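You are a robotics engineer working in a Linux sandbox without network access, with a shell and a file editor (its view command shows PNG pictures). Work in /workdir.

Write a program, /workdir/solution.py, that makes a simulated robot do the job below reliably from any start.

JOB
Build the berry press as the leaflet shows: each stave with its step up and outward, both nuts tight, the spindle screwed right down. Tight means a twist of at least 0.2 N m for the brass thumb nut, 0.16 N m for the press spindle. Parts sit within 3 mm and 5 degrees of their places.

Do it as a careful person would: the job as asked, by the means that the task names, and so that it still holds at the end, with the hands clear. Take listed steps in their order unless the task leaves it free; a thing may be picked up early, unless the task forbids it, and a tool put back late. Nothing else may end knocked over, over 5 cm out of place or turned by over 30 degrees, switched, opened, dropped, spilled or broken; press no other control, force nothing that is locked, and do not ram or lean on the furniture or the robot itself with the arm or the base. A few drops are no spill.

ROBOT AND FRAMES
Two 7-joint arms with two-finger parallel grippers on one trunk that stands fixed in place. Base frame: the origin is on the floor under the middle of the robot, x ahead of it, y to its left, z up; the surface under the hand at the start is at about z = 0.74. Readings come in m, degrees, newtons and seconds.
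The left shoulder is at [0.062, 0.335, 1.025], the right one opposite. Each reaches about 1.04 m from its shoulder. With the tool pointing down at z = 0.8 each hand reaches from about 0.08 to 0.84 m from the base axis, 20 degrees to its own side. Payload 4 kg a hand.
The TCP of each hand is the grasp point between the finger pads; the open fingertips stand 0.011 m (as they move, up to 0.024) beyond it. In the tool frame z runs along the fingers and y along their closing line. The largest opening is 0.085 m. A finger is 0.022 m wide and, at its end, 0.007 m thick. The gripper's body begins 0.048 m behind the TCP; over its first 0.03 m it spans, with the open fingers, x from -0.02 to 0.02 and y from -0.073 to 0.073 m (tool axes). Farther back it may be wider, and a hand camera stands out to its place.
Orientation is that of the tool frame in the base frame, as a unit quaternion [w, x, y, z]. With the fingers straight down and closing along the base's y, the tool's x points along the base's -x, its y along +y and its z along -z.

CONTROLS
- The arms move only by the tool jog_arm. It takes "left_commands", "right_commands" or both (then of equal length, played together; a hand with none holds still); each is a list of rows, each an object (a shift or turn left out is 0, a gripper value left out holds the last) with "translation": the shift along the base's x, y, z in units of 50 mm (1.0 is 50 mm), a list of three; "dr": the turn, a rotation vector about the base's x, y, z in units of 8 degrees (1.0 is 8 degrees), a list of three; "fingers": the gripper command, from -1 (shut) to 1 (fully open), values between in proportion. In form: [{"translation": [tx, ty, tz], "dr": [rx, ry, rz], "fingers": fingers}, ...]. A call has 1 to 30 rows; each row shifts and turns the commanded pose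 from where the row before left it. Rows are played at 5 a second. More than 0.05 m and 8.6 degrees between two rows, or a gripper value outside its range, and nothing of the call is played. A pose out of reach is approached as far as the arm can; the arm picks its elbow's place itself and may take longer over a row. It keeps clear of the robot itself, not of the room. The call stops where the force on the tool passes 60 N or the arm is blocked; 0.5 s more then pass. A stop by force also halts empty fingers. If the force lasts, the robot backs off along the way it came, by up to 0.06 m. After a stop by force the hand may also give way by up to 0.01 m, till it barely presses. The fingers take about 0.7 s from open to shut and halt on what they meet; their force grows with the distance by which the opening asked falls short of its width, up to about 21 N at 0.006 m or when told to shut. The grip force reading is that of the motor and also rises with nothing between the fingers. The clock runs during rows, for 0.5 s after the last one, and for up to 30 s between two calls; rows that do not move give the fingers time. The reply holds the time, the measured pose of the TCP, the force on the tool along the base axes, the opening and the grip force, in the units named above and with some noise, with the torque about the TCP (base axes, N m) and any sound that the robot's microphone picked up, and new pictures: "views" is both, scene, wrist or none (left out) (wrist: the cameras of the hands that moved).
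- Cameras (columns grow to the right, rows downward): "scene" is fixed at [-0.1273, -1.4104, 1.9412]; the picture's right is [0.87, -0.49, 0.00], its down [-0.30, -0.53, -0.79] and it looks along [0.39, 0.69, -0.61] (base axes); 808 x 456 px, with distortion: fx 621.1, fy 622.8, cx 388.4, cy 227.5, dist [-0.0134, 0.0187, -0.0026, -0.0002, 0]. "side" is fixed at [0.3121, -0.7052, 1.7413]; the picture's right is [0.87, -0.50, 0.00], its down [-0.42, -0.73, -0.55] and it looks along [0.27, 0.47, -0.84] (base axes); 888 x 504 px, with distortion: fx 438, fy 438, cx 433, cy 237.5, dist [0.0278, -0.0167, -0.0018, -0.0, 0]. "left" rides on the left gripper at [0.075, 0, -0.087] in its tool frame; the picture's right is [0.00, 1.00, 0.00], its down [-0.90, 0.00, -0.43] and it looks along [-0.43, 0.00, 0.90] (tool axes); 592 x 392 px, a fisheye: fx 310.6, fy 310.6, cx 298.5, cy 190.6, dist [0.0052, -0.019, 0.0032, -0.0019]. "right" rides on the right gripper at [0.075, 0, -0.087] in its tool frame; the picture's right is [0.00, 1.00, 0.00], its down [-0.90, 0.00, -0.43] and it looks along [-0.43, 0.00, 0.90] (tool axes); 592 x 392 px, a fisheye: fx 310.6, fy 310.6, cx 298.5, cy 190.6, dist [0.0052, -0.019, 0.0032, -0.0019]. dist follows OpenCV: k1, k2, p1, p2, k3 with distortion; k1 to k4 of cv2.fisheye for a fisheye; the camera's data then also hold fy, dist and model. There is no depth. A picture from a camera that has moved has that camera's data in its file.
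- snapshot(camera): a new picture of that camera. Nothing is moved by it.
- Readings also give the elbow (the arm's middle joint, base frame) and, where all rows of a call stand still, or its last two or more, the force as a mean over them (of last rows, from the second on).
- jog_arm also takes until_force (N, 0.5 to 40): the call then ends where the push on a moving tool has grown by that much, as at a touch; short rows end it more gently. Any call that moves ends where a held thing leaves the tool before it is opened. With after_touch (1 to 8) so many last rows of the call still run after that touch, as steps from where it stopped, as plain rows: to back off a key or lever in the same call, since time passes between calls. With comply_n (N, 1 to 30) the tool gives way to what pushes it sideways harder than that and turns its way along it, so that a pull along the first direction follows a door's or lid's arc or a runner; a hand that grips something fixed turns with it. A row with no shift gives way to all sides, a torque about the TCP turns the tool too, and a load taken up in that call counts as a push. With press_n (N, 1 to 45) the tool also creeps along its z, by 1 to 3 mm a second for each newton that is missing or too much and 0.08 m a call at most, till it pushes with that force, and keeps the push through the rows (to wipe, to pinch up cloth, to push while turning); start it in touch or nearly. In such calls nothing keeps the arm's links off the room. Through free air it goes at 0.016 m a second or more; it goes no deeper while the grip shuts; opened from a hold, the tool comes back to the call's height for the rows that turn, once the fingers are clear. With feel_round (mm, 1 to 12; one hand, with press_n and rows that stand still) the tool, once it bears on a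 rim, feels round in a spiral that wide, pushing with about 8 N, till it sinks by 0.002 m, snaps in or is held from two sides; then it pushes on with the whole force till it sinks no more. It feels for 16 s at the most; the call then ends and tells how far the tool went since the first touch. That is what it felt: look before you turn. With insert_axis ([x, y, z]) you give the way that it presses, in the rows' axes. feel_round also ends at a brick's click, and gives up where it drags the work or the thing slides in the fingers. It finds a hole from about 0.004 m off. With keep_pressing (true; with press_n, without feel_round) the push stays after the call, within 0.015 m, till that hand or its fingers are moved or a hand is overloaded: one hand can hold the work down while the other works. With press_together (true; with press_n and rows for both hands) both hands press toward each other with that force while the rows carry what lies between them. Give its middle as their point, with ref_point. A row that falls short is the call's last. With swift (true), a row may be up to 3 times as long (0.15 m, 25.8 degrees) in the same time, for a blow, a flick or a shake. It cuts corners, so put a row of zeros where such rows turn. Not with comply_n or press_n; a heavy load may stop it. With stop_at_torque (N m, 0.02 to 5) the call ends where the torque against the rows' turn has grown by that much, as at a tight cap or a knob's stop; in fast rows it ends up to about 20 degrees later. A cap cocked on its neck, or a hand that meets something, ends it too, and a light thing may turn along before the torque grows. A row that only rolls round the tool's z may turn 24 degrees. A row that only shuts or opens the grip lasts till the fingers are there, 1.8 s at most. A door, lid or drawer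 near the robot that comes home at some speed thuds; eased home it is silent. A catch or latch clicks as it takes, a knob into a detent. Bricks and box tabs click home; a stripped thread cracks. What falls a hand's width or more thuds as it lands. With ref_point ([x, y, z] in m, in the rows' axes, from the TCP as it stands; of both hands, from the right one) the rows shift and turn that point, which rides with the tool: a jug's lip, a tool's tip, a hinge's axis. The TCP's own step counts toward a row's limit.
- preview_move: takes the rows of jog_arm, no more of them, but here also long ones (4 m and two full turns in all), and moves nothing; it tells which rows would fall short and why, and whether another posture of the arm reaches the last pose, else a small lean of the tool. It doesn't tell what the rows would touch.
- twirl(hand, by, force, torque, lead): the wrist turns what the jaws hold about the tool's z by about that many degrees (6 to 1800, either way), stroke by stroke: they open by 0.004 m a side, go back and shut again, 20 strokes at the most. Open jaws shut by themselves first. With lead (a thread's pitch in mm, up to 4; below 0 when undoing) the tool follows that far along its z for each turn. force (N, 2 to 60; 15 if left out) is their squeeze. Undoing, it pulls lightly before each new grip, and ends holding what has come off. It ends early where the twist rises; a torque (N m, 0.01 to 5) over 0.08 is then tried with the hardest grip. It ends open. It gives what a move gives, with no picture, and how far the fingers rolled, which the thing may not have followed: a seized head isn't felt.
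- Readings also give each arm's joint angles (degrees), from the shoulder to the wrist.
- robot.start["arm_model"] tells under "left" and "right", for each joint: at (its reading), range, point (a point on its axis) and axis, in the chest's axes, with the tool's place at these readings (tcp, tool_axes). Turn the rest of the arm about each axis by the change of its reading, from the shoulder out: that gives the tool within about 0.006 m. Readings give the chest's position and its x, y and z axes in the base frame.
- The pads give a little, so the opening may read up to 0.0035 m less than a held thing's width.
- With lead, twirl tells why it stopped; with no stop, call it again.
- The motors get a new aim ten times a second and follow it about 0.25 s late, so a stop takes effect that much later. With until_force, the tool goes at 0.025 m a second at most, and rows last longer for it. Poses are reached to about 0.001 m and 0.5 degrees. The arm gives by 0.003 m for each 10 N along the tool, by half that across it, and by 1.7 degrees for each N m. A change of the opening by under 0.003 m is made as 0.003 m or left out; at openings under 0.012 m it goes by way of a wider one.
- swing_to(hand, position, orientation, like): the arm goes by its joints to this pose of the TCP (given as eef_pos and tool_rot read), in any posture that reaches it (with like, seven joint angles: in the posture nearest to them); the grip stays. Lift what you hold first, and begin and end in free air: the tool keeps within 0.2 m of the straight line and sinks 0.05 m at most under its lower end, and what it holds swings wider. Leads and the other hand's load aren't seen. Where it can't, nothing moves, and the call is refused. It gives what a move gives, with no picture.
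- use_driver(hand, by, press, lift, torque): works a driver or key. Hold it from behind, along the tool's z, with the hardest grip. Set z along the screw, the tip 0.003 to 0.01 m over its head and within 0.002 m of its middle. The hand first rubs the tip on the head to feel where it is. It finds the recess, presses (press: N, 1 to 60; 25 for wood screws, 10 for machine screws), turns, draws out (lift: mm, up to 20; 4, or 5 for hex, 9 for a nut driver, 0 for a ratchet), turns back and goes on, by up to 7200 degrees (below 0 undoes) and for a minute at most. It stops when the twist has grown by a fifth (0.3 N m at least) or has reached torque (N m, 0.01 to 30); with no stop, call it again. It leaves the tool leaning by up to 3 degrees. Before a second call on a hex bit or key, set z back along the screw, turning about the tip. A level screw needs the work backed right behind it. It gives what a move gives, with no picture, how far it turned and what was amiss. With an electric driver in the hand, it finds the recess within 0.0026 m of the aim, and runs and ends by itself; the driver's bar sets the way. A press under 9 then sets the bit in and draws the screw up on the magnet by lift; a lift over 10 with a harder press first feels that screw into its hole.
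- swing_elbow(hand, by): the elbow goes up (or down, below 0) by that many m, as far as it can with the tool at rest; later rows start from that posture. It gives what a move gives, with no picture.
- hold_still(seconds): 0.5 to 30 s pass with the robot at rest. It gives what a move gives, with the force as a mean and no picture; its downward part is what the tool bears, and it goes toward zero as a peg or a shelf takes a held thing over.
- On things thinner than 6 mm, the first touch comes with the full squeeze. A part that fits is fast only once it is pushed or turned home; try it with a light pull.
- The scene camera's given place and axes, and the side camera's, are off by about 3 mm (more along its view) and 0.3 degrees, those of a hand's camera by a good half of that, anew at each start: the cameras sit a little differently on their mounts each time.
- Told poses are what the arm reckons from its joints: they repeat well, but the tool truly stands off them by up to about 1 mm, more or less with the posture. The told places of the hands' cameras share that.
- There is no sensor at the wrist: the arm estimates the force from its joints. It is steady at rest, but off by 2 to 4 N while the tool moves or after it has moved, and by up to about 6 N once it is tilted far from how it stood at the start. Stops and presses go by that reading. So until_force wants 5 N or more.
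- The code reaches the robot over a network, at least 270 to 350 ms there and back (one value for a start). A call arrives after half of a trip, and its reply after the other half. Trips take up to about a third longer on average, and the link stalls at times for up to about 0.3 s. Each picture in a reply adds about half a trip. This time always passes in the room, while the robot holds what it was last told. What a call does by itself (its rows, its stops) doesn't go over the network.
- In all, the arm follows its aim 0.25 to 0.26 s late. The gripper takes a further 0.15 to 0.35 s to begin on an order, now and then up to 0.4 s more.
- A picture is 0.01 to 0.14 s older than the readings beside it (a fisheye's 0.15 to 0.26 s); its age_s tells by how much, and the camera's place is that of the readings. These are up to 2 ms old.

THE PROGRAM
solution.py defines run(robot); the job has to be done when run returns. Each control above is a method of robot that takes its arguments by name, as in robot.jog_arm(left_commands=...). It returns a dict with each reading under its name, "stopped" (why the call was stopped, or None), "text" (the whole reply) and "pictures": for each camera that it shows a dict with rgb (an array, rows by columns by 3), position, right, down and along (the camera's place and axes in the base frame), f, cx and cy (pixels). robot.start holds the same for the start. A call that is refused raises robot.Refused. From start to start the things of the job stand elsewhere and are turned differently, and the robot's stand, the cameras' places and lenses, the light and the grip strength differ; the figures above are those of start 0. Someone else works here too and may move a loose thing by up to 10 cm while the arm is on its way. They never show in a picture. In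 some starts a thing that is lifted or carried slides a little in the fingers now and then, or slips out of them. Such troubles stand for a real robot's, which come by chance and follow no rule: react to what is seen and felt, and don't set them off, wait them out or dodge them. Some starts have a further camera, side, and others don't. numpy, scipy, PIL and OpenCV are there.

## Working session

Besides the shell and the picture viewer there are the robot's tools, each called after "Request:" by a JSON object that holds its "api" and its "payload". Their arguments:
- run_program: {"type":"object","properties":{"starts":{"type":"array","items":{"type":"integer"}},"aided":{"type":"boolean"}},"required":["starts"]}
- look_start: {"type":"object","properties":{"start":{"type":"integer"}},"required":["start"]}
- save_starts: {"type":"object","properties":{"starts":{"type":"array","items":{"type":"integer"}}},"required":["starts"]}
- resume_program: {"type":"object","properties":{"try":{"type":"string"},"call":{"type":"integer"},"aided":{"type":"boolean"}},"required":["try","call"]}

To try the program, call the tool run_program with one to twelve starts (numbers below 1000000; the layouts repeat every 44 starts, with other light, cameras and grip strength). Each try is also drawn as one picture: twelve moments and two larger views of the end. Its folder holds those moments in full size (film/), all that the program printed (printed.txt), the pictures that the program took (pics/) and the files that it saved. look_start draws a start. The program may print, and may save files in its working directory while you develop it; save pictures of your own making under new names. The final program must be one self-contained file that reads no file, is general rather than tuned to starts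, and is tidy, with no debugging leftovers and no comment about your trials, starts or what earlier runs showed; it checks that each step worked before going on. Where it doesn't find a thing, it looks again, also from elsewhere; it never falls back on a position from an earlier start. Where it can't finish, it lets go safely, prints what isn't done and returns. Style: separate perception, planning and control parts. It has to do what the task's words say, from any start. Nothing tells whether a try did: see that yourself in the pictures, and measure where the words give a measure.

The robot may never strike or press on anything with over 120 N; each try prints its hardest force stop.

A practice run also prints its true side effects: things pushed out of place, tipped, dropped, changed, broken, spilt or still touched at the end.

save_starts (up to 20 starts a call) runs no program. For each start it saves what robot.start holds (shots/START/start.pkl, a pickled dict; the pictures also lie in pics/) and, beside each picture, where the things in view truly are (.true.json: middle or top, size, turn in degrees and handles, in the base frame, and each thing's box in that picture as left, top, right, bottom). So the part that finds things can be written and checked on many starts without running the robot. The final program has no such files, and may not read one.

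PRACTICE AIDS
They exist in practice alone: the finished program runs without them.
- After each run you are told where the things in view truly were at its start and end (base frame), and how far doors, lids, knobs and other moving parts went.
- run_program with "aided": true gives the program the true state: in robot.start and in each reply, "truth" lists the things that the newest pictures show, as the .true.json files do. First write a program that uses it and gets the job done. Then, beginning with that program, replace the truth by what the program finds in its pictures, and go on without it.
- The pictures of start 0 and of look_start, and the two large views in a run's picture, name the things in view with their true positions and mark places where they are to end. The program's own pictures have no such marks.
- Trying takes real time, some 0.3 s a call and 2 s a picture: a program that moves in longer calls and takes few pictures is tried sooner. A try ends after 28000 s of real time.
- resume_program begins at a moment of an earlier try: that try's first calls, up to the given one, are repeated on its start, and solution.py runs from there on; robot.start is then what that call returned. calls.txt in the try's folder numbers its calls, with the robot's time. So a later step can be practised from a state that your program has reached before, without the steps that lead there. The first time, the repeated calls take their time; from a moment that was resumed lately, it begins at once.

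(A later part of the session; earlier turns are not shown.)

Request:
{"api": "run_program", "payload": {"starts": [23,24,25,26,28,29,31,1,13,16,21,5]}}

```text
start 23: the program ran to its end; ended at 2130 s after 892 calls; force stops 0; side effects: none; picture: runs/061_start23/film.png
truly, at the start (base frame, m): press base middle [0.538, 0.042, 0.836], turned -92.0 degrees; juice pan middle [0.538, 0.284, 0.755], turned -82.0 degrees; basket stave middle [0.49, -0.187, 0.792], turned -75.0 degrees; basket stave middle [0.501, -0.228, 0.792], turned -75.0 degrees; basket stave middle [0.512, -0.268, 0.792], turned -75.0 degrees; basket stave middle [0.523, -0.309, 0.792], turned -75.0 degrees; basket stave middle [0.534, -0.35, 0.792], turned -75.0 degrees; basket stave middle [0.54, -0.174, 0.792], turned -75.0 degrees; basket stave middle [0.551, -0.214, 0.792], turned -75.0 degrees; basket stave middle [0.562, -0.255, 0.792], turned -75.0 degrees; basket stave middle [0.573, -0.295, 0.792], turned -75.0 degrees; basket stave middle [0.584, -0.336, 0.792], turned -75.0 degrees; green hoop middle [0.45, 0.454, 0.748], turned 134.0 degrees; press stamp middle [0.313, 0.339, 0.788], turned -70.0 degrees; press post middle [0.387, 0.222, 0.802], turned 151.0 degrees; press post middle [0.599, 0.408, 0.802], turned 82.0 degrees
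truly, at the end (base frame, m): press base middle [0.451, 0.02, 0.836], turned -91.0 degrees; juice pan middle [0.435, 0.022, 0.783], turned -91.0 degrees; basket stave middle [0.486, -0.005, 0.819], turned 53.0 degrees; basket stave middle [0.464, -0.021, 0.819], turned 17.0 degrees; basket stave middle [0.495, 0.021, 0.819], turned 89.0 degrees; basket stave middle [0.487, 0.047, 0.819], turned 125.0 degrees; basket stave middle [0.466, 0.063, 0.819], turned 161.0 degrees; basket stave middle [0.416, 0.048, 0.819], turned -127.0 degrees; basket stave middle [0.438, 0.063, 0.819], turned -163.0 degrees; basket stave middle [0.407, 0.022, 0.819], turned -91.0 degrees; basket stave middle [0.415, -0.004, 0.819], turned -55.0 degrees; basket stave middle [0.437, -0.02, 0.819], turned -19.0 degrees; green hoop middle [0.452, 0.022, 0.855], turned 73.0 degrees; press stamp middle [0.451, 0.023, 0.838], turned -104.0 degrees; press post middle [0.448, -0.08, 0.83], turned 118.0 degrees; press post middle [0.453, 0.121, 0.83], turned 43.0 degrees
Trouble: the beam is not seen in the fingers.
The press is built.

start 24: the program ran to its end; ended at 2017 s after 798 calls; force stops 0; side effects: none; picture: runs/061_start24/film.png
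truly, at the start (base frame, m): press base middle [0.564, -0.161, 0.836], turned 5.0 degrees; juice pan middle [0.612, 0.088, 0.755], turned -94.0 degrees; basket stave middle [0.637, -0.306, 0.792], turned -84.0 degrees; basket stave middle [0.641, -0.347, 0.792], turned -84.0 degrees; basket stave middle [0.646, -0.389, 0.792], turned -84.0 degrees; basket stave middle [0.65, -0.431, 0.792], turned -84.0 degrees; basket stave middle [0.654, -0.473, 0.792], turned -84.0 degrees; basket stave middle [0.689, -0.301, 0.792], turned -84.0 degrees; basket stave middle [0.693, -0.342, 0.792], turned -84.0 degrees; basket stave middle [0.697, -0.384, 0.792], turned -84.0 degrees; basket stave middle [0.702, -0.426, 0.792], turned -84.0 degrees; basket stave middle [0.706, -0.468, 0.792], turned -84.0 degrees; green hoop middle [0.72, 0.29, 0.748], turned 165.0 degrees; press stamp middle [0.422, 0.032, 0.788], turned 48.0 degrees; press post middle [0.486, 0.271, 0.802], turned 96.0 degrees; press post middle [0.375, 0.24, 0.802], turned 52.0 degrees
truly, at the end (base frame, m): press base middle [0.481, -0.079, 0.836], turned 55.0 degrees; juice pan middle [0.494, -0.088, 0.783], turned 55.0 degrees; basket stave middle [0.494, -0.037, 0.819], turned 163.0 degrees; basket stave middle [0.467, -0.038, 0.819], turned -161.0 degrees; basket stave middle [0.445, -0.054, 0.819], turned -124.0 degrees; basket stave middle [0.437, -0.08, 0.819], turned -89.0 degrees; basket stave middle [0.446, -0.106, 0.819], turned -54.0 degrees; basket stave middle [0.469, -0.121, 0.819], turned -17.0 degrees; basket stave middle [0.495, -0.121, 0.819], turned 19.0 degrees; basket stave middle [0.517, -0.104, 0.819], turned 55.0 degrees; basket stave middle [0.525, -0.078, 0.819], turned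 91.0 degrees; basket stave middle [0.516, -0.053, 0.819], turned 127.0 degrees; green hoop middle [0.482, -0.079, 0.855], turned 101.0 degrees; press stamp middle [0.482, -0.079, 0.838], turned 43.0 degrees; press post middle [0.423, -0.161, 0.83], turned -28.0 degrees; press post middle [0.539, 0.003, 0.83], turned 35.0 degrees
Trouble: no hand can get at the spindle.
Trouble: no hand can get at the spindle.
Trouble: no hand can get at the spindle.
Trouble: no hand can get at the spindle.
Trouble: no hand can get at the spindle.
Trouble: no hand can get at the spindle.
Trouble: no hand can get at the spindle.
Trouble: no hand can get at the spindle.
Giving up, as it failed 8 times. Not done: starting the spindle, screwing the spindle down.

start 25: the program ran to its end; ended at 3344 s after 1574 calls; force stops 0; side effects: none; picture: runs/061_start25/film.png
truly, at the start (base frame, m): press base middle [0.629, -0.157, 0.836], turned -84.0 degrees; juice pan middle [0.617, 0.069, 0.755], turned -85.0 degrees; basket stave middle [0.669, -0.383, 0.792], turned -104.0 degrees; basket stave middle [0.659, -0.423, 0.792], turned -104.0 degrees; basket stave middle [0.648, -0.464, 0.792], turned -104.0 degrees; basket stave middle [0.638, -0.505, 0.792], turned -104.0 degrees; basket stave middle [0.628, -0.546, 0.792], turned -104.0 degrees; basket stave middle [0.719, -0.395, 0.792], turned -104.0 degrees; basket stave middle [0.709, -0.436, 0.792], turned -104.0 degrees; basket stave middle [0.699, -0.477, 0.792], turned -104.0 degrees; basket stave middle [0.689, -0.517, 0.792], turned -104.0 degrees; basket stave middle [0.679, -0.558, 0.792], turned -104.0 degrees; green hoop middle [0.627, 0.256, 0.748], turned 173.0 degrees; press stamp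 middle [0.459, 0.099, 0.788], turned 87.0 degrees; press post middle [0.452, 0.197, 0.802], turned -165.0 degrees; press post middle [0.469, -0.13, 0.802], turned -162.0 degrees
truly, at the end (base frame, m): press base middle [0.491, -0.021, 0.836], turned -98.0 degrees; juice pan middle [0.475, -0.019, 0.783], turned -98.0 degrees; basket stave middle [0.53, 0.0, 0.819], turned 118.0 degrees; basket stave middle [0.535, -0.027, 0.819], turned -98.0 degrees; basket stave middle [0.499, -0.064, 0.82], turned -170.0 degrees; basket stave middle [0.523, -0.051, 0.819], turned -134.0 degrees; basket stave middle [0.511, 0.018, 0.819], turned 154.0 degrees; basket stave middle [0.484, 0.022, 0.819], turned -170.0 degrees; basket stave middle [0.472, -0.06, 0.819], turned -27.0 degrees; basket stave middle [0.452, -0.041, 0.819], turned -62.0 degrees; basket stave middle [0.46, 0.01, 0.819], turned 46.0 degrees; basket stave middle [0.448, -0.015, 0.819], turned 82.0 degrees; green hoop middle [0.491, -0.021, 0.875], turned 59.0 degrees; press stamp middle [0.535, 0.171, 0.788], turned 112.0 degrees; press post middle [0.452, 0.197, 0.802], turned -165.0 degrees; press post middle [0.43, -0.691, 0.802], turned 110.0 degrees
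Trouble: the stave 7 is not seen where it was.
Trouble: the stave 6 is not seen in the fingers.
Trouble: no loose stave has been found.
Trouble: the hoop does not go all the way down.
Trouble: the hoop does not go into its place.
Trouble: the hoop does not go all the way down.
Trouble: the hoop does not go all the way down.
Trouble: the hoop does not go all the way down.
Trouble: the hoop does not go all the way down.
Trouble: the hoop does not go all the way down.
Trouble: the hoop does not go all the way down.
Giving up, as it failed 8 times. Not done: the hoop, the stamp, post 1, post 2, the beam, starting nut 1, tightening nut 1, starting nut 2, tightening nut 2, starting the spindle, screwing the spindle down.

start 26: the program ran to its end; ended at 2922 s after 1148 calls; force stops 0; side effects: bp spindle on the floor; picture: runs/061_start26/film.png
truly, at the start (base frame, m): press base middle [0.66, -0.013, 0.836], turned -100.0 degrees; juice pan middle [0.635, 0.255, 0.755], turned -87.0 degrees; basket stave middle [0.638, -0.257, 0.792], turned -89.0 degrees; basket stave middle [0.639, -0.299, 0.792], turned -89.0 degrees; basket stave middle [0.64, -0.341, 0.792], turned -89.0 degrees; basket stave middle [0.641, -0.383, 0.792], turned -89.0 degrees; basket stave middle [0.642, -0.425, 0.792], turned -89.0 degrees; basket stave middle [0.69, -0.255, 0.792], turned -89.0 degrees; basket stave middle [0.691, -0.297, 0.792], turned -89.0 degrees; basket stave middle [0.692, -0.339, 0.792], turned -89.0 degrees; basket stave middle [0.693, -0.381, 0.792], turned -89.0 degrees; basket stave middle [0.694, -0.423, 0.792], turned -89.0 degrees; green hoop middle [0.841, 0.355, 0.748], turned -153.0 degrees; press stamp middle [0.473, 0.233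, 0.788], turned 3.0 degrees; press post middle [0.467, 0.47, 0.802], turned 139.0 degrees; press post middle [0.545, 0.372, 0.802], turned -78.0 degrees
truly, at the end (base frame, m): press base middle [0.492, -0.03, 0.836], turned -95.0 degrees; juice pan middle [0.476, -0.028, 0.783], turned -94.0 degrees; basket stave middle [0.536, -0.031, 0.819], turned 86.0 degrees; basket stave middle [0.503, -0.071, 0.819], turned 14.0 degrees; basket stave middle [0.526, -0.057, 0.819], turned 51.0 degrees; basket stave middle [0.529, -0.005, 0.819], turned 122.0 degrees; basket stave middle [0.508, 0.012, 0.819], turned 158.0 degrees; basket stave middle [0.448, -0.026, 0.819], turned -94.0 degrees; basket stave middle [0.481, 0.014, 0.819], turned -166.0 degrees; basket stave middle [0.458, -0.001, 0.819], turned -130.0 degrees; basket stave middle [0.454, -0.052, 0.819], turned -58.0 degrees; basket stave middle [0.476, -0.069, 0.819], turned -22.0 degrees; green hoop middle [0.491, -0.028, 0.855], turned 131.0 degrees; press stamp middle [0.49, -0.03, 0.838], turned -7.0 degrees; press post middle [0.482, -0.129, 0.83], turned 2.0 degrees; press post middle [0.501, 0.07, 0.83], turned -114.0 degrees
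Trouble: the hoop is not seen where it was.
Trouble: the right hand falls short of its aim.
Trouble: the spindle has not been found.
Trouble: the spindle has not been found.
Trouble: no hand can get at the spindle.
Trouble: the spindle has not been found.
Trouble: the spindle has not been found.
Trouble: the spindle has not been found.
Trouble: the spindle has not been found.
Giving up, as it failed 8 times. Not done: starting the spindle, screwing the spindle down.

start 28: the program ran to its end; ended at 1902 s after 739 calls; force stops 0; side effects: none; picture: runs/061_start28/film.png
truly, at the start (base frame, m): press base middle [0.56, 0.053, 0.836], turned -79.0 degrees; juice pan middle [0.556, 0.304, 0.755], turned 95.0 degrees; basket stave middle [0.591, -0.173, 0.792], turned -87.0 degrees; basket stave middle [0.594, -0.215, 0.792], turned -87.0 degrees; basket stave middle [0.596, -0.257, 0.792], turned -87.0 degrees; basket stave middle [0.599, -0.299, 0.792], turned -87.0 degrees; basket stave middle [0.601, -0.341, 0.792], turned -87.0 degrees; basket stave middle [0.643, -0.17, 0.792], turned -87.0 degrees; basket stave middle [0.646, -0.212, 0.792], turned -87.0 degrees; basket stave middle [0.648, -0.254, 0.792], turned -87.0 degrees; basket stave middle [0.651, -0.296, 0.792], turned -87.0 degrees; basket stave middle [0.653, -0.338, 0.792], turned -87.0 degrees; green hoop middle [0.518, 0.462, 0.748], turned -74.0 degrees; press stamp middle [0.364, 0.336, 0.788], turned -91.0 degrees; press post middle [0.619, 0.505, 0.802], turned 90.0 degrees; press post middle [0.429, 0.255, 0.802], turned -61.0 degrees
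truly, at the end (base frame, m): press base middle [0.47, 0.021, 0.836], turned -79.0 degrees; juice pan middle [0.454, 0.017, 0.783], turned -79.0 degrees; basket stave middle [0.476, 0.064, 0.819], turned 173.0 degrees; basket stave middle [0.5, 0.052, 0.819], turned 137.0 degrees; basket stave middle [0.513, 0.029, 0.819], turned 101.0 degrees; basket stave middle [0.492, -0.018, 0.819], turned 29.0 degrees; basket stave middle [0.51, 0.002, 0.819], turned 65.0 degrees; basket stave middle [0.465, -0.023, 0.819], turned -7.0 degrees; basket stave middle [0.44, -0.012, 0.819], turned -43.0 degrees; basket stave middle [0.427, 0.012, 0.819], turned -79.0 degrees; basket stave middle [0.449, 0.059, 0.819], turned -151.0 degrees; basket stave middle [0.43, 0.039, 0.819], turned -115.0 degrees; green hoop middle [0.469, 0.02, 0.855], turned -129.0 degrees; press stamp middle [0.47, 0.02, 0.838], turned -142.0 degrees; press post middle [0.45, 0.119, 0.83], turned 47.0 degrees; press post middle [0.489, -0.078, 0.83], turned -137.0 degrees
The press is built.

start 29: the program ran to its end; ended at 2569 s after 1117 calls; force stops 0; side effects: none; picture: runs/061_start29/film.png
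truly, at the start (base frame, m): press base middle [0.645, -0.038, 0.836], turned -104.0 degrees; juice pan middle [0.582, 0.222, 0.755], turned 116.0 degrees; basket stave middle [0.643, -0.291, 0.792], turned -91.0 degrees; basket stave middle [0.642, -0.333, 0.792], turned -91.0 degrees; basket stave middle [0.641, -0.375, 0.792], turned -91.0 degrees; basket stave middle [0.641, -0.417, 0.792], turned -91.0 degrees; basket stave middle [0.64, -0.459, 0.792], turned -91.0 degrees; basket stave middle [0.695, -0.292, 0.792], turned -91.0 degrees; basket stave middle [0.694, -0.334, 0.792], turned -91.0 degrees; basket stave middle [0.693, -0.376, 0.792], turned -91.0 degrees; basket stave middle [0.693, -0.418, 0.792], turned -91.0 degrees; basket stave middle [0.692, -0.46, 0.792], turned -91.0 degrees; green hoop middle [0.636, 0.388, 0.748], turned 178.0 degrees; press stamp middle [0.408, 0.105, 0.788], turned -152.0 degrees; press post middle [0.495, 0.358, 0.802], turned -106.0 degrees; press post middle [0.478, 0.453, 0.802], turned 142.0 degrees
truly, at the end (base frame, m): press base middle [0.49, -0.06, 0.836], turned -119.0 degrees; juice pan middle [0.476, -0.051, 0.783], turned -119.0 degrees; basket stave middle [0.528, -0.08, 0.819], turned 61.0 degrees; basket stave middle [0.482, -0.101, 0.819], turned -11.0 degrees; basket stave middle [0.508, -0.098, 0.819], turned 25.0 degrees; basket stave middle [0.533, -0.053, 0.819], turned 97.0 degrees; basket stave middle [0.521, -0.028, 0.82], turned 133.0 degrees; basket stave middle [0.451, -0.037, 0.819], turned -119.0 degrees; basket stave middle [0.498, -0.016, 0.819], turned 169.0 degrees; basket stave middle [0.472, -0.018, 0.819], turned -156.0 degrees; basket stave middle [0.446, -0.063, 0.819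], turned -83.0 degrees; basket stave middle [0.457, -0.088, 0.819], turned -47.0 degrees; green hoop middle [0.489, -0.059, 0.855], turned 124.0 degrees; press stamp middle [0.49, -0.06, 0.838], turned -128.0 degrees; press post middle [0.442, -0.147, 0.83], turned 168.0 degrees; press post middle [0.538, 0.028, 0.83], turned 84.0 degrees
Trouble: the pan has slipped out of the fingers.
Trouble: the left hand stopped in row 3 (left hand): the held thing left the tool; the commanded pose is now the measured one.
Trouble: the left hand stopped in row 4 (left hand): the held thing left the tool; the commanded pose is now the measured one.
Trouble: the stamp does not go all the way down.
Trouble: the left hand stopped in row 13 (left hand): the held thing left the tool; the commanded pose is now the measured one.
Trouble: the right hand stopped in row 5 (right hand): the held thing left the tool; the commanded pose is now the measured one.
Trouble: the fingers did not get hold of the nut 1.
Trouble: the right hand stopped in row 6 (right hand): the held thing left the tool; the commanded pose is now the measured one.
Trouble: the fingers did not get hold of the nut 1.
Trouble: the fingers did not get hold of the nut 1.
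Trouble: the fingers did not get hold of the nut 1.
Trouble: the fingers did not get hold of the nut 1.
Trouble: the fingers did not get hold of the nut 1.
Giving up, as it failed 8 times. Not done: starting nut 1, tightening nut 1, starting nut 2, tightening nut 2, starting the spindle, screwing the spindle down.

start 31: the program ran to its end; ended at 2313 s after 917 calls; force stops 0; side effects: none; picture: runs/061_start31/film.png
truly, at the start (base frame, m): press base middle [0.566, 0.01, 0.836], turned -89.0 degrees; juice pan middle [0.405, 0.399, 0.755], turned -148.0 degrees; basket stave middle [0.552, -0.196, 0.792], turned -83.0 degrees; basket stave middle [0.557, -0.238, 0.792], turned -83.0 degrees; basket stave middle [0.562, -0.28, 0.792], turned -83.0 degrees; basket stave middle [0.567, -0.322, 0.792], turned -83.0 degrees; basket stave middle [0.572, -0.363, 0.792], turned -83.0 degrees; basket stave middle [0.604, -0.19, 0.792], turned -83.0 degrees; basket stave middle [0.609, -0.232, 0.792], turned -83.0 degrees; basket stave middle [0.613, -0.274, 0.792], turned -83.0 degrees; basket stave middle [0.618, -0.316, 0.792], turned -83.0 degrees; basket stave middle [0.623, -0.357, 0.792], turned -83.0 degrees; green hoop middle [0.667, 0.373, 0.748], turned 85.0 degrees; press stamp middle [0.363, 0.011, 0.788], turned 100.0 degrees; press post middle [0.559, 0.227, 0.802], turned -153.0 degrees; press post middle [0.396, 0.139, 0.802], turned -92.0 degrees
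truly, at the end (base frame, m): press base middle [0.47, 0.0, 0.836], turned -89.0 degrees; juice pan middle [0.455, 0.0, 0.783], turned -90.0 degrees; basket stave middle [0.507, 0.026, 0.819], turned 126.0 degrees; basket stave middle [0.507, -0.025, 0.819], turned 54.0 degrees; basket stave middle [0.485, -0.042, 0.819], turned 18.0 degrees; basket stave middle [0.515, 0.001, 0.819], turned 90.0 degrees; basket stave middle [0.485, 0.042, 0.819], turned 162.0 degrees; basket stave middle [0.436, -0.026, 0.819], turned -54.0 degrees; basket stave middle [0.436, 0.026, 0.819], turned -125.0 degrees; basket stave middle [0.458, 0.042, 0.819], turned -162.0 degrees; basket stave middle [0.427, 0.0, 0.819], turned -90.0 degrees; basket stave middle [0.458, -0.042, 0.819], turned -18.0 degrees; green hoop middle [0.472, 0.001, 0.855], turned 64.0 degrees; press stamp middle [0.471, 0.001, 0.838], turned 126.0 degrees; press post middle [0.469, 0.1, 0.83], turned 172.0 degrees; press post middle [0.471, -0.101, 0.83], turned -173.0 degrees
Trouble: the fingers did not get hold of the pan.
Trouble: the pan is not seen where it was.
Trouble: there is no free way for the load.
The press is built.

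start 1: the program ran to its end; ended at 2000 s after 825 calls; force stops 0; side effects: none; picture: runs/061_start1/film.png
truly, at the start (base frame, m): press base middle [0.6, 0.015, 0.836], turned -91.0 degrees; juice pan middle [0.574, 0.225, 0.755], turned -90.0 degrees; basket stave middle [0.558, -0.251, 0.792], turned -90.0 degrees; basket stave middle [0.558, -0.293, 0.792], turned -90.0 degrees; basket stave middle [0.558, -0.335, 0.792], turned -90.0 degrees; basket stave middle [0.558, -0.377, 0.792], turned -90.0 degrees; basket stave middle [0.558, -0.419, 0.792], turned -90.0 degrees; basket stave middle [0.61, -0.251, 0.792], turned -90.0 degrees; basket stave middle [0.61, -0.293, 0.792], turned -90.0 degrees; basket stave middle [0.61, -0.335, 0.792], turned -90.0 degrees; basket stave middle [0.61, -0.377, 0.792], turned -90.0 degrees; basket stave middle [0.61, -0.419, 0.792], turned -90.0 degrees; green hoop middle [0.561, 0.377, 0.748], turned -157.0 degrees; press stamp middle [0.429, 0.306, 0.788], turned -1.0 degrees; press post middle [0.338, 0.405, 0.802], turned -90.0 degrees; press post middle [0.382, 0.177, 0.802], turned -108.0 degrees
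truly, at the end (base frame, m): press base middle [0.471, -0.001, 0.836], turned -91.0 degrees; juice pan middle [0.454, 0.001, 0.783], turned -91.0 degrees; basket stave middle [0.506, 0.026, 0.819], turned 125.0 degrees; basket stave middle [0.506, -0.025, 0.819], turned 52.0 degrees; basket stave middle [0.483, -0.041, 0.819], turned 17.0 degrees; basket stave middle [0.514, 0.001, 0.819], turned 89.0 degrees; basket stave middle [0.485, 0.043, 0.819], turned 160.0 degrees; basket stave middle [0.434, -0.024, 0.819], turned -55.0 degrees; basket stave middle [0.435, 0.028, 0.819], turned -127.0 degrees; basket stave middle [0.457, 0.043, 0.819], turned -163.0 degrees; basket stave middle [0.426, 0.002, 0.819], turned -91.0 degrees; basket stave middle [0.456, -0.041, 0.819], turned -19.0 degrees; green hoop middle [0.47, 0.0, 0.855], turned 176.0 degrees; press stamp middle [0.471, 0.001, 0.838], turned -31.0 degrees; press post middle [0.469, -0.101, 0.83], turned -158.0 degrees; press post middle [0.473, 0.099, 0.83], turned -117.0 degrees
Trouble: the fingers met something on the way to the spindle.
The press is built.

start 13: the program ran to its end; ended at 2131 s after 849 calls; force stops 0; side effects: none; picture: runs/061_start13/film.png
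truly, at the start (base frame, m): press base middle [0.639, -0.035, 0.836], turned -93.0 degrees; juice pan middle [0.568, 0.211, 0.755], turned -85.0 degrees; basket stave middle [0.64, -0.243, 0.792], turned -107.0 degrees; basket stave middle [0.628, -0.284, 0.792], turned -107.0 degrees; basket stave middle [0.616, -0.324, 0.792], turned -107.0 degrees; basket stave middle [0.603, -0.364, 0.792], turned -107.0 degrees; basket stave middle [0.591, -0.404, 0.792], turned -107.0 degrees; basket stave middle [0.69, -0.259, 0.792], turned -107.0 degrees; basket stave middle [0.678, -0.299, 0.792], turned -107.0 degrees; basket stave middle [0.665, -0.339, 0.792], turned -107.0 degrees; basket stave middle [0.653, -0.379, 0.792], turned -107.0 degrees; basket stave middle [0.64, -0.419, 0.792], turned -107.0 degrees; green hoop middle [0.716, 0.361, 0.748], turned 87.0 degrees; press stamp middle [0.402, 0.168, 0.788], turned -164.0 degrees; press post middle [0.494, 0.42, 0.802], turned 18.0 degrees; press post middle [0.454, 0.081, 0.802], turned -162.0 degrees
truly, at the end (base frame, m): press base middle [0.437, -0.046, 0.836], turned -97.0 degrees; juice pan middle [0.422, -0.044, 0.783], turned -97.0 degrees; basket stave middle [0.456, -0.006, 0.819], turned 155.0 degrees; basket stave middle [0.476, -0.025, 0.819], turned 119.0 degrees; basket stave middle [0.482, -0.051, 0.819], turned 83.0 degrees; basket stave middle [0.47, -0.076, 0.819], turned 47.0 degrees; basket stave middle [0.447, -0.089, 0.819], turned 11.0 degrees; basket stave middle [0.42, -0.086, 0.819], turned -25.0 degrees; basket stave middle [0.4, -0.068, 0.819], turned -61.0 degrees; basket stave middle [0.394, -0.041, 0.819], turned -97.0 degrees; basket stave middle [0.405, -0.017, 0.819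], turned -133.0 degrees; basket stave middle [0.43, -0.003, 0.819], turned -169.0 degrees; green hoop middle [0.438, -0.046, 0.855], turned 18.0 degrees; press stamp middle [0.438, -0.047, 0.838], turned -171.0 degrees; press post middle [0.425, -0.146, 0.83], turned -23.0 degrees; press post middle [0.449, 0.053, 0.83], turned -149.0 degrees
Trouble: the right hand falls short of its aim.
The press is built.

start 16: the program ran to its end; ended at 1944 s after 768 calls; force stops 0; side effects: none; picture: runs/061_start16/film.png
truly, at the start (base frame, m): press base middle [0.572, -0.043, 0.836], turned 95.0 degrees; juice pan middle [0.576, 0.188, 0.755], turned -100.0 degrees; basket stave middle [0.61, -0.231, 0.792], turned -105.0 degrees; basket stave middle [0.599, -0.271, 0.792], turned -105.0 degrees; basket stave middle [0.588, -0.312, 0.792], turned -105.0 degrees; basket stave middle [0.577, -0.352, 0.792], turned -105.0 degrees; basket stave middle [0.566, -0.393, 0.792], turned -105.0 degrees; basket stave middle [0.661, -0.244, 0.792], turned -105.0 degrees; basket stave middle [0.65, -0.285, 0.792], turned -105.0 degrees; basket stave middle [0.638, -0.325, 0.792], turned -105.0 degrees; basket stave middle [0.627, -0.366, 0.792], turned -105.0 degrees; basket stave middle [0.616, -0.407, 0.792], turned -105.0 degrees; green hoop middle [0.736, 0.39, 0.748], turned -76.0 degrees; press stamp middle [0.374, 0.171, 0.788], turned -79.0 degrees; press post middle [0.396, 0.283, 0.802], turned -54.0 degrees; press post middle [0.527, 0.414, 0.802], turned -126.0 degrees
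truly, at the end (base frame, m): press base middle [0.45, -0.02, 0.836], turned 95.0 degrees; juice pan middle [0.466, -0.018, 0.783], turned 95.0 degrees; basket stave middle [0.441, -0.062, 0.819], turned -13.0 degrees; basket stave middle [0.417, -0.048, 0.819], turned -49.0 degrees; basket stave middle [0.406, -0.023, 0.819], turned -85.0 degrees; basket stave middle [0.412, 0.004, 0.819], turned -121.0 degrees; basket stave middle [0.433, 0.022, 0.819], turned -157.0 degrees; basket stave middle [0.46, 0.024, 0.819], turned 167.0 degrees; basket stave middle [0.483, 0.009, 0.819], turned 131.0 degrees; basket stave middle [0.494, -0.015, 0.819], turned 95.0 degrees; basket stave middle [0.488, -0.041, 0.819], turned 59.0 degrees; basket stave middle [0.468, -0.059, 0.819], turned 23.0 degrees; green hoop middle [0.45, -0.019, 0.855], turned -99.0 degrees; press stamp middle [0.449, -0.018, 0.838], turned -104.0 degrees; press post middle [0.442, 0.079, 0.83], turned -91.0 degrees; press post middle [0.458, -0.12, 0.83], turned 147.0 degrees
The press is built.

start 21: the program ran to its end; ended at 1165 s after 478 calls; force stops 0; side effects: none; picture: runs/061_start21/film.png
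truly, at the start (base frame, m): press base middle [0.592, -0.104, 0.836], turned -92.0 degrees; juice pan middle [0.474, 0.114, 0.755], turned -96.0 degrees; basket stave middle [0.56, -0.333, 0.792], turned -90.0 degrees; basket stave middle [0.56, -0.375, 0.792], turned -90.0 degrees; basket stave middle [0.56, -0.417, 0.792], turned -90.0 degrees; basket stave middle [0.56, -0.459, 0.792], turned -90.0 degrees; basket stave middle [0.56, -0.501, 0.792], turned -90.0 degrees; basket stave middle [0.612, -0.332, 0.792], turned -90.0 degrees; basket stave middle [0.612, -0.374, 0.792], turned -90.0 degrees; basket stave middle [0.612, -0.416, 0.792], turned -90.0 degrees; basket stave middle [0.612, -0.458, 0.792], turned -90.0 degrees; basket stave middle [0.612, -0.5, 0.792], turned -90.0 degrees; green hoop middle [0.646, 0.273, 0.748], turned 83.0 degrees; press stamp middle [0.441, 0.358, 0.788], turned 177.0 degrees; press post middle [0.328, 0.036, 0.802], turned 24.0 degrees; press post middle [0.411, -0.031, 0.802], turned 71.0 degrees
truly, at the end (base frame, m): press base middle [0.48, 0.0, 0.836], turned -92.0 degrees; juice pan middle [0.542, 0.487, 0.755], turned -90.0 degrees; basket stave middle [0.56, -0.333, 0.792], turned -90.0 degrees; basket stave middle [0.56, -0.375, 0.792], turned -90.0 degrees; basket stave middle [0.56, -0.417, 0.792], turned -90.0 degrees; basket stave middle [0.56, -0.459, 0.792], turned -90.0 degrees; basket stave middle [0.56, -0.501, 0.792], turned -90.0 degrees; basket stave middle [0.612, -0.332, 0.792], turned -90.0 degrees; basket stave middle [0.612, -0.374, 0.792], turned -90.0 degrees; basket stave middle [0.612, -0.416, 0.792], turned -90.0 degrees; basket stave middle [0.612, -0.458, 0.792], turned -90.0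 degrees; basket stave middle [0.612, -0.5, 0.792], turned -90.0 degrees; green hoop middle [0.646, 0.273, 0.748], turned 83.0 degrees; press stamp middle [0.441, 0.358, 0.788], turned 177.0 degrees; press post middle [0.328, 0.036, 0.802], turned 24.0 degrees; press post middle [0.327, 0.171, 0.802], turned 104.0 degrees
Trouble: there is no free way for the load.
Trouble: there is no free way for the load.
Trouble: there is no free way for the load.
Trouble: there is no free way for the load.
Trouble: there is no free way for the load.
Trouble: there is no free way for the load.
Trouble: there is no free way for the load.
Trouble: there is no free way for the load.
Giving up, as it failed 8 times. Not done: the pan, checking the cameras, the stave in slot 4, the stave in slot 5, the stave in slot 6, the stave in slot 7, the stave in slot 8, the stave in slot 9, the stave in slot 10, the stave in slot 1, the stave in slot 2, the stave in slot 3, the hoop, the stamp, post 1, post 2, the beam, starting nut 1, tightening nut 1, starting nut 2, tightening nut 2, starting the spindle, screwing the spindle down.

start 5: the program ran to its end; ended at 2313 s after 934 calls; force stops 0; side effects: none; picture: runs/061_start5/film.png
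truly, at the start (base frame, m): press base middle [0.576, 0.033, 0.836], turned -92.0 degrees; juice pan middle [0.543, 0.297, 0.755], turned -95.0 degrees; basket stave middle [0.564, -0.144, 0.792], turned -96.0 degrees; basket stave middle [0.559, -0.186, 0.792], turned -96.0 degrees; basket stave middle [0.555, -0.228, 0.792], turned -96.0 degrees; basket stave middle [0.55, -0.269, 0.792], turned -96.0 degrees; basket stave middle [0.546, -0.311, 0.792], turned -96.0 degrees; basket stave middle [0.616, -0.15, 0.792], turned -96.0 degrees; basket stave middle [0.611, -0.192, 0.792], turned -96.0 degrees; basket stave middle [0.607, -0.233, 0.792], turned -96.0 degrees; basket stave middle [0.602, -0.275, 0.792], turned -96.0 degrees; basket stave middle [0.597, -0.317, 0.792], turned -96.0 degrees; green hoop middle [0.598, 0.473, 0.748], turned 63.0 degrees; press stamp middle [0.378, 0.372, 0.788], turned -66.0 degrees; press post middle [0.424, 0.212, 0.802], turned -5.0 degrees; press post middle [0.414, 0.455, 0.802], turned 87.0 degrees
truly, at the end (base frame, m): press base middle [0.441, 0.02, 0.836], turned -92.0 degrees; juice pan middle [0.425, 0.021, 0.783], turned -92.0 degrees; basket stave middle [0.456, 0.062, 0.819], turned 160.0 degrees; basket stave middle [0.478, 0.045, 0.819], turned 124.0 degrees; basket stave middle [0.485, 0.019, 0.819], turned 88.0 degrees; basket stave middle [0.476, -0.007, 0.819], turned 52.0 degrees; basket stave middle [0.454, -0.022, 0.819], turned 16.0 degrees; basket stave middle [0.426, -0.021, 0.819], turned -20.0 degrees; basket stave middle [0.405, -0.004, 0.819], turned -56.0 degrees; basket stave middle [0.397, 0.022, 0.819], turned -92.0 degrees; basket stave middle [0.407, 0.048, 0.819], turned -128.0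 degrees; basket stave middle [0.429, 0.063, 0.819], turned -164.0 degrees; green hoop middle [0.442, 0.021, 0.855], turned 2.0 degrees; press stamp middle [0.44, 0.021, 0.838], turned -102.0 degrees; press post middle [0.444, 0.121, 0.83], turned -9.0 degrees; press post middle [0.437, -0.08, 0.83], turned 7.0 degrees
Trouble: there is no free way for the load.
Trouble: the post 2 does not go all the way down.
The press is built.
```

```bash
cd /workdir; wc -l src/*; ls runs | tail -15
```

```text
   275 src/a_geometry.py
   126 src/b_shapes.py
   291 src/c_vision.py
   496 src/d_scene.py
   489 src/e_planning.py
   184 src/f_control.py
   318 src/g_skills.py
   350 src/h_job.py
  2529 total
059_start5
059_start9
060_start2
061_start1
061_start13
061_start16
061_start21
061_start23
061_start24
061_start25
061_start26
061_start28
061_start29
061_start31
061_start5
```

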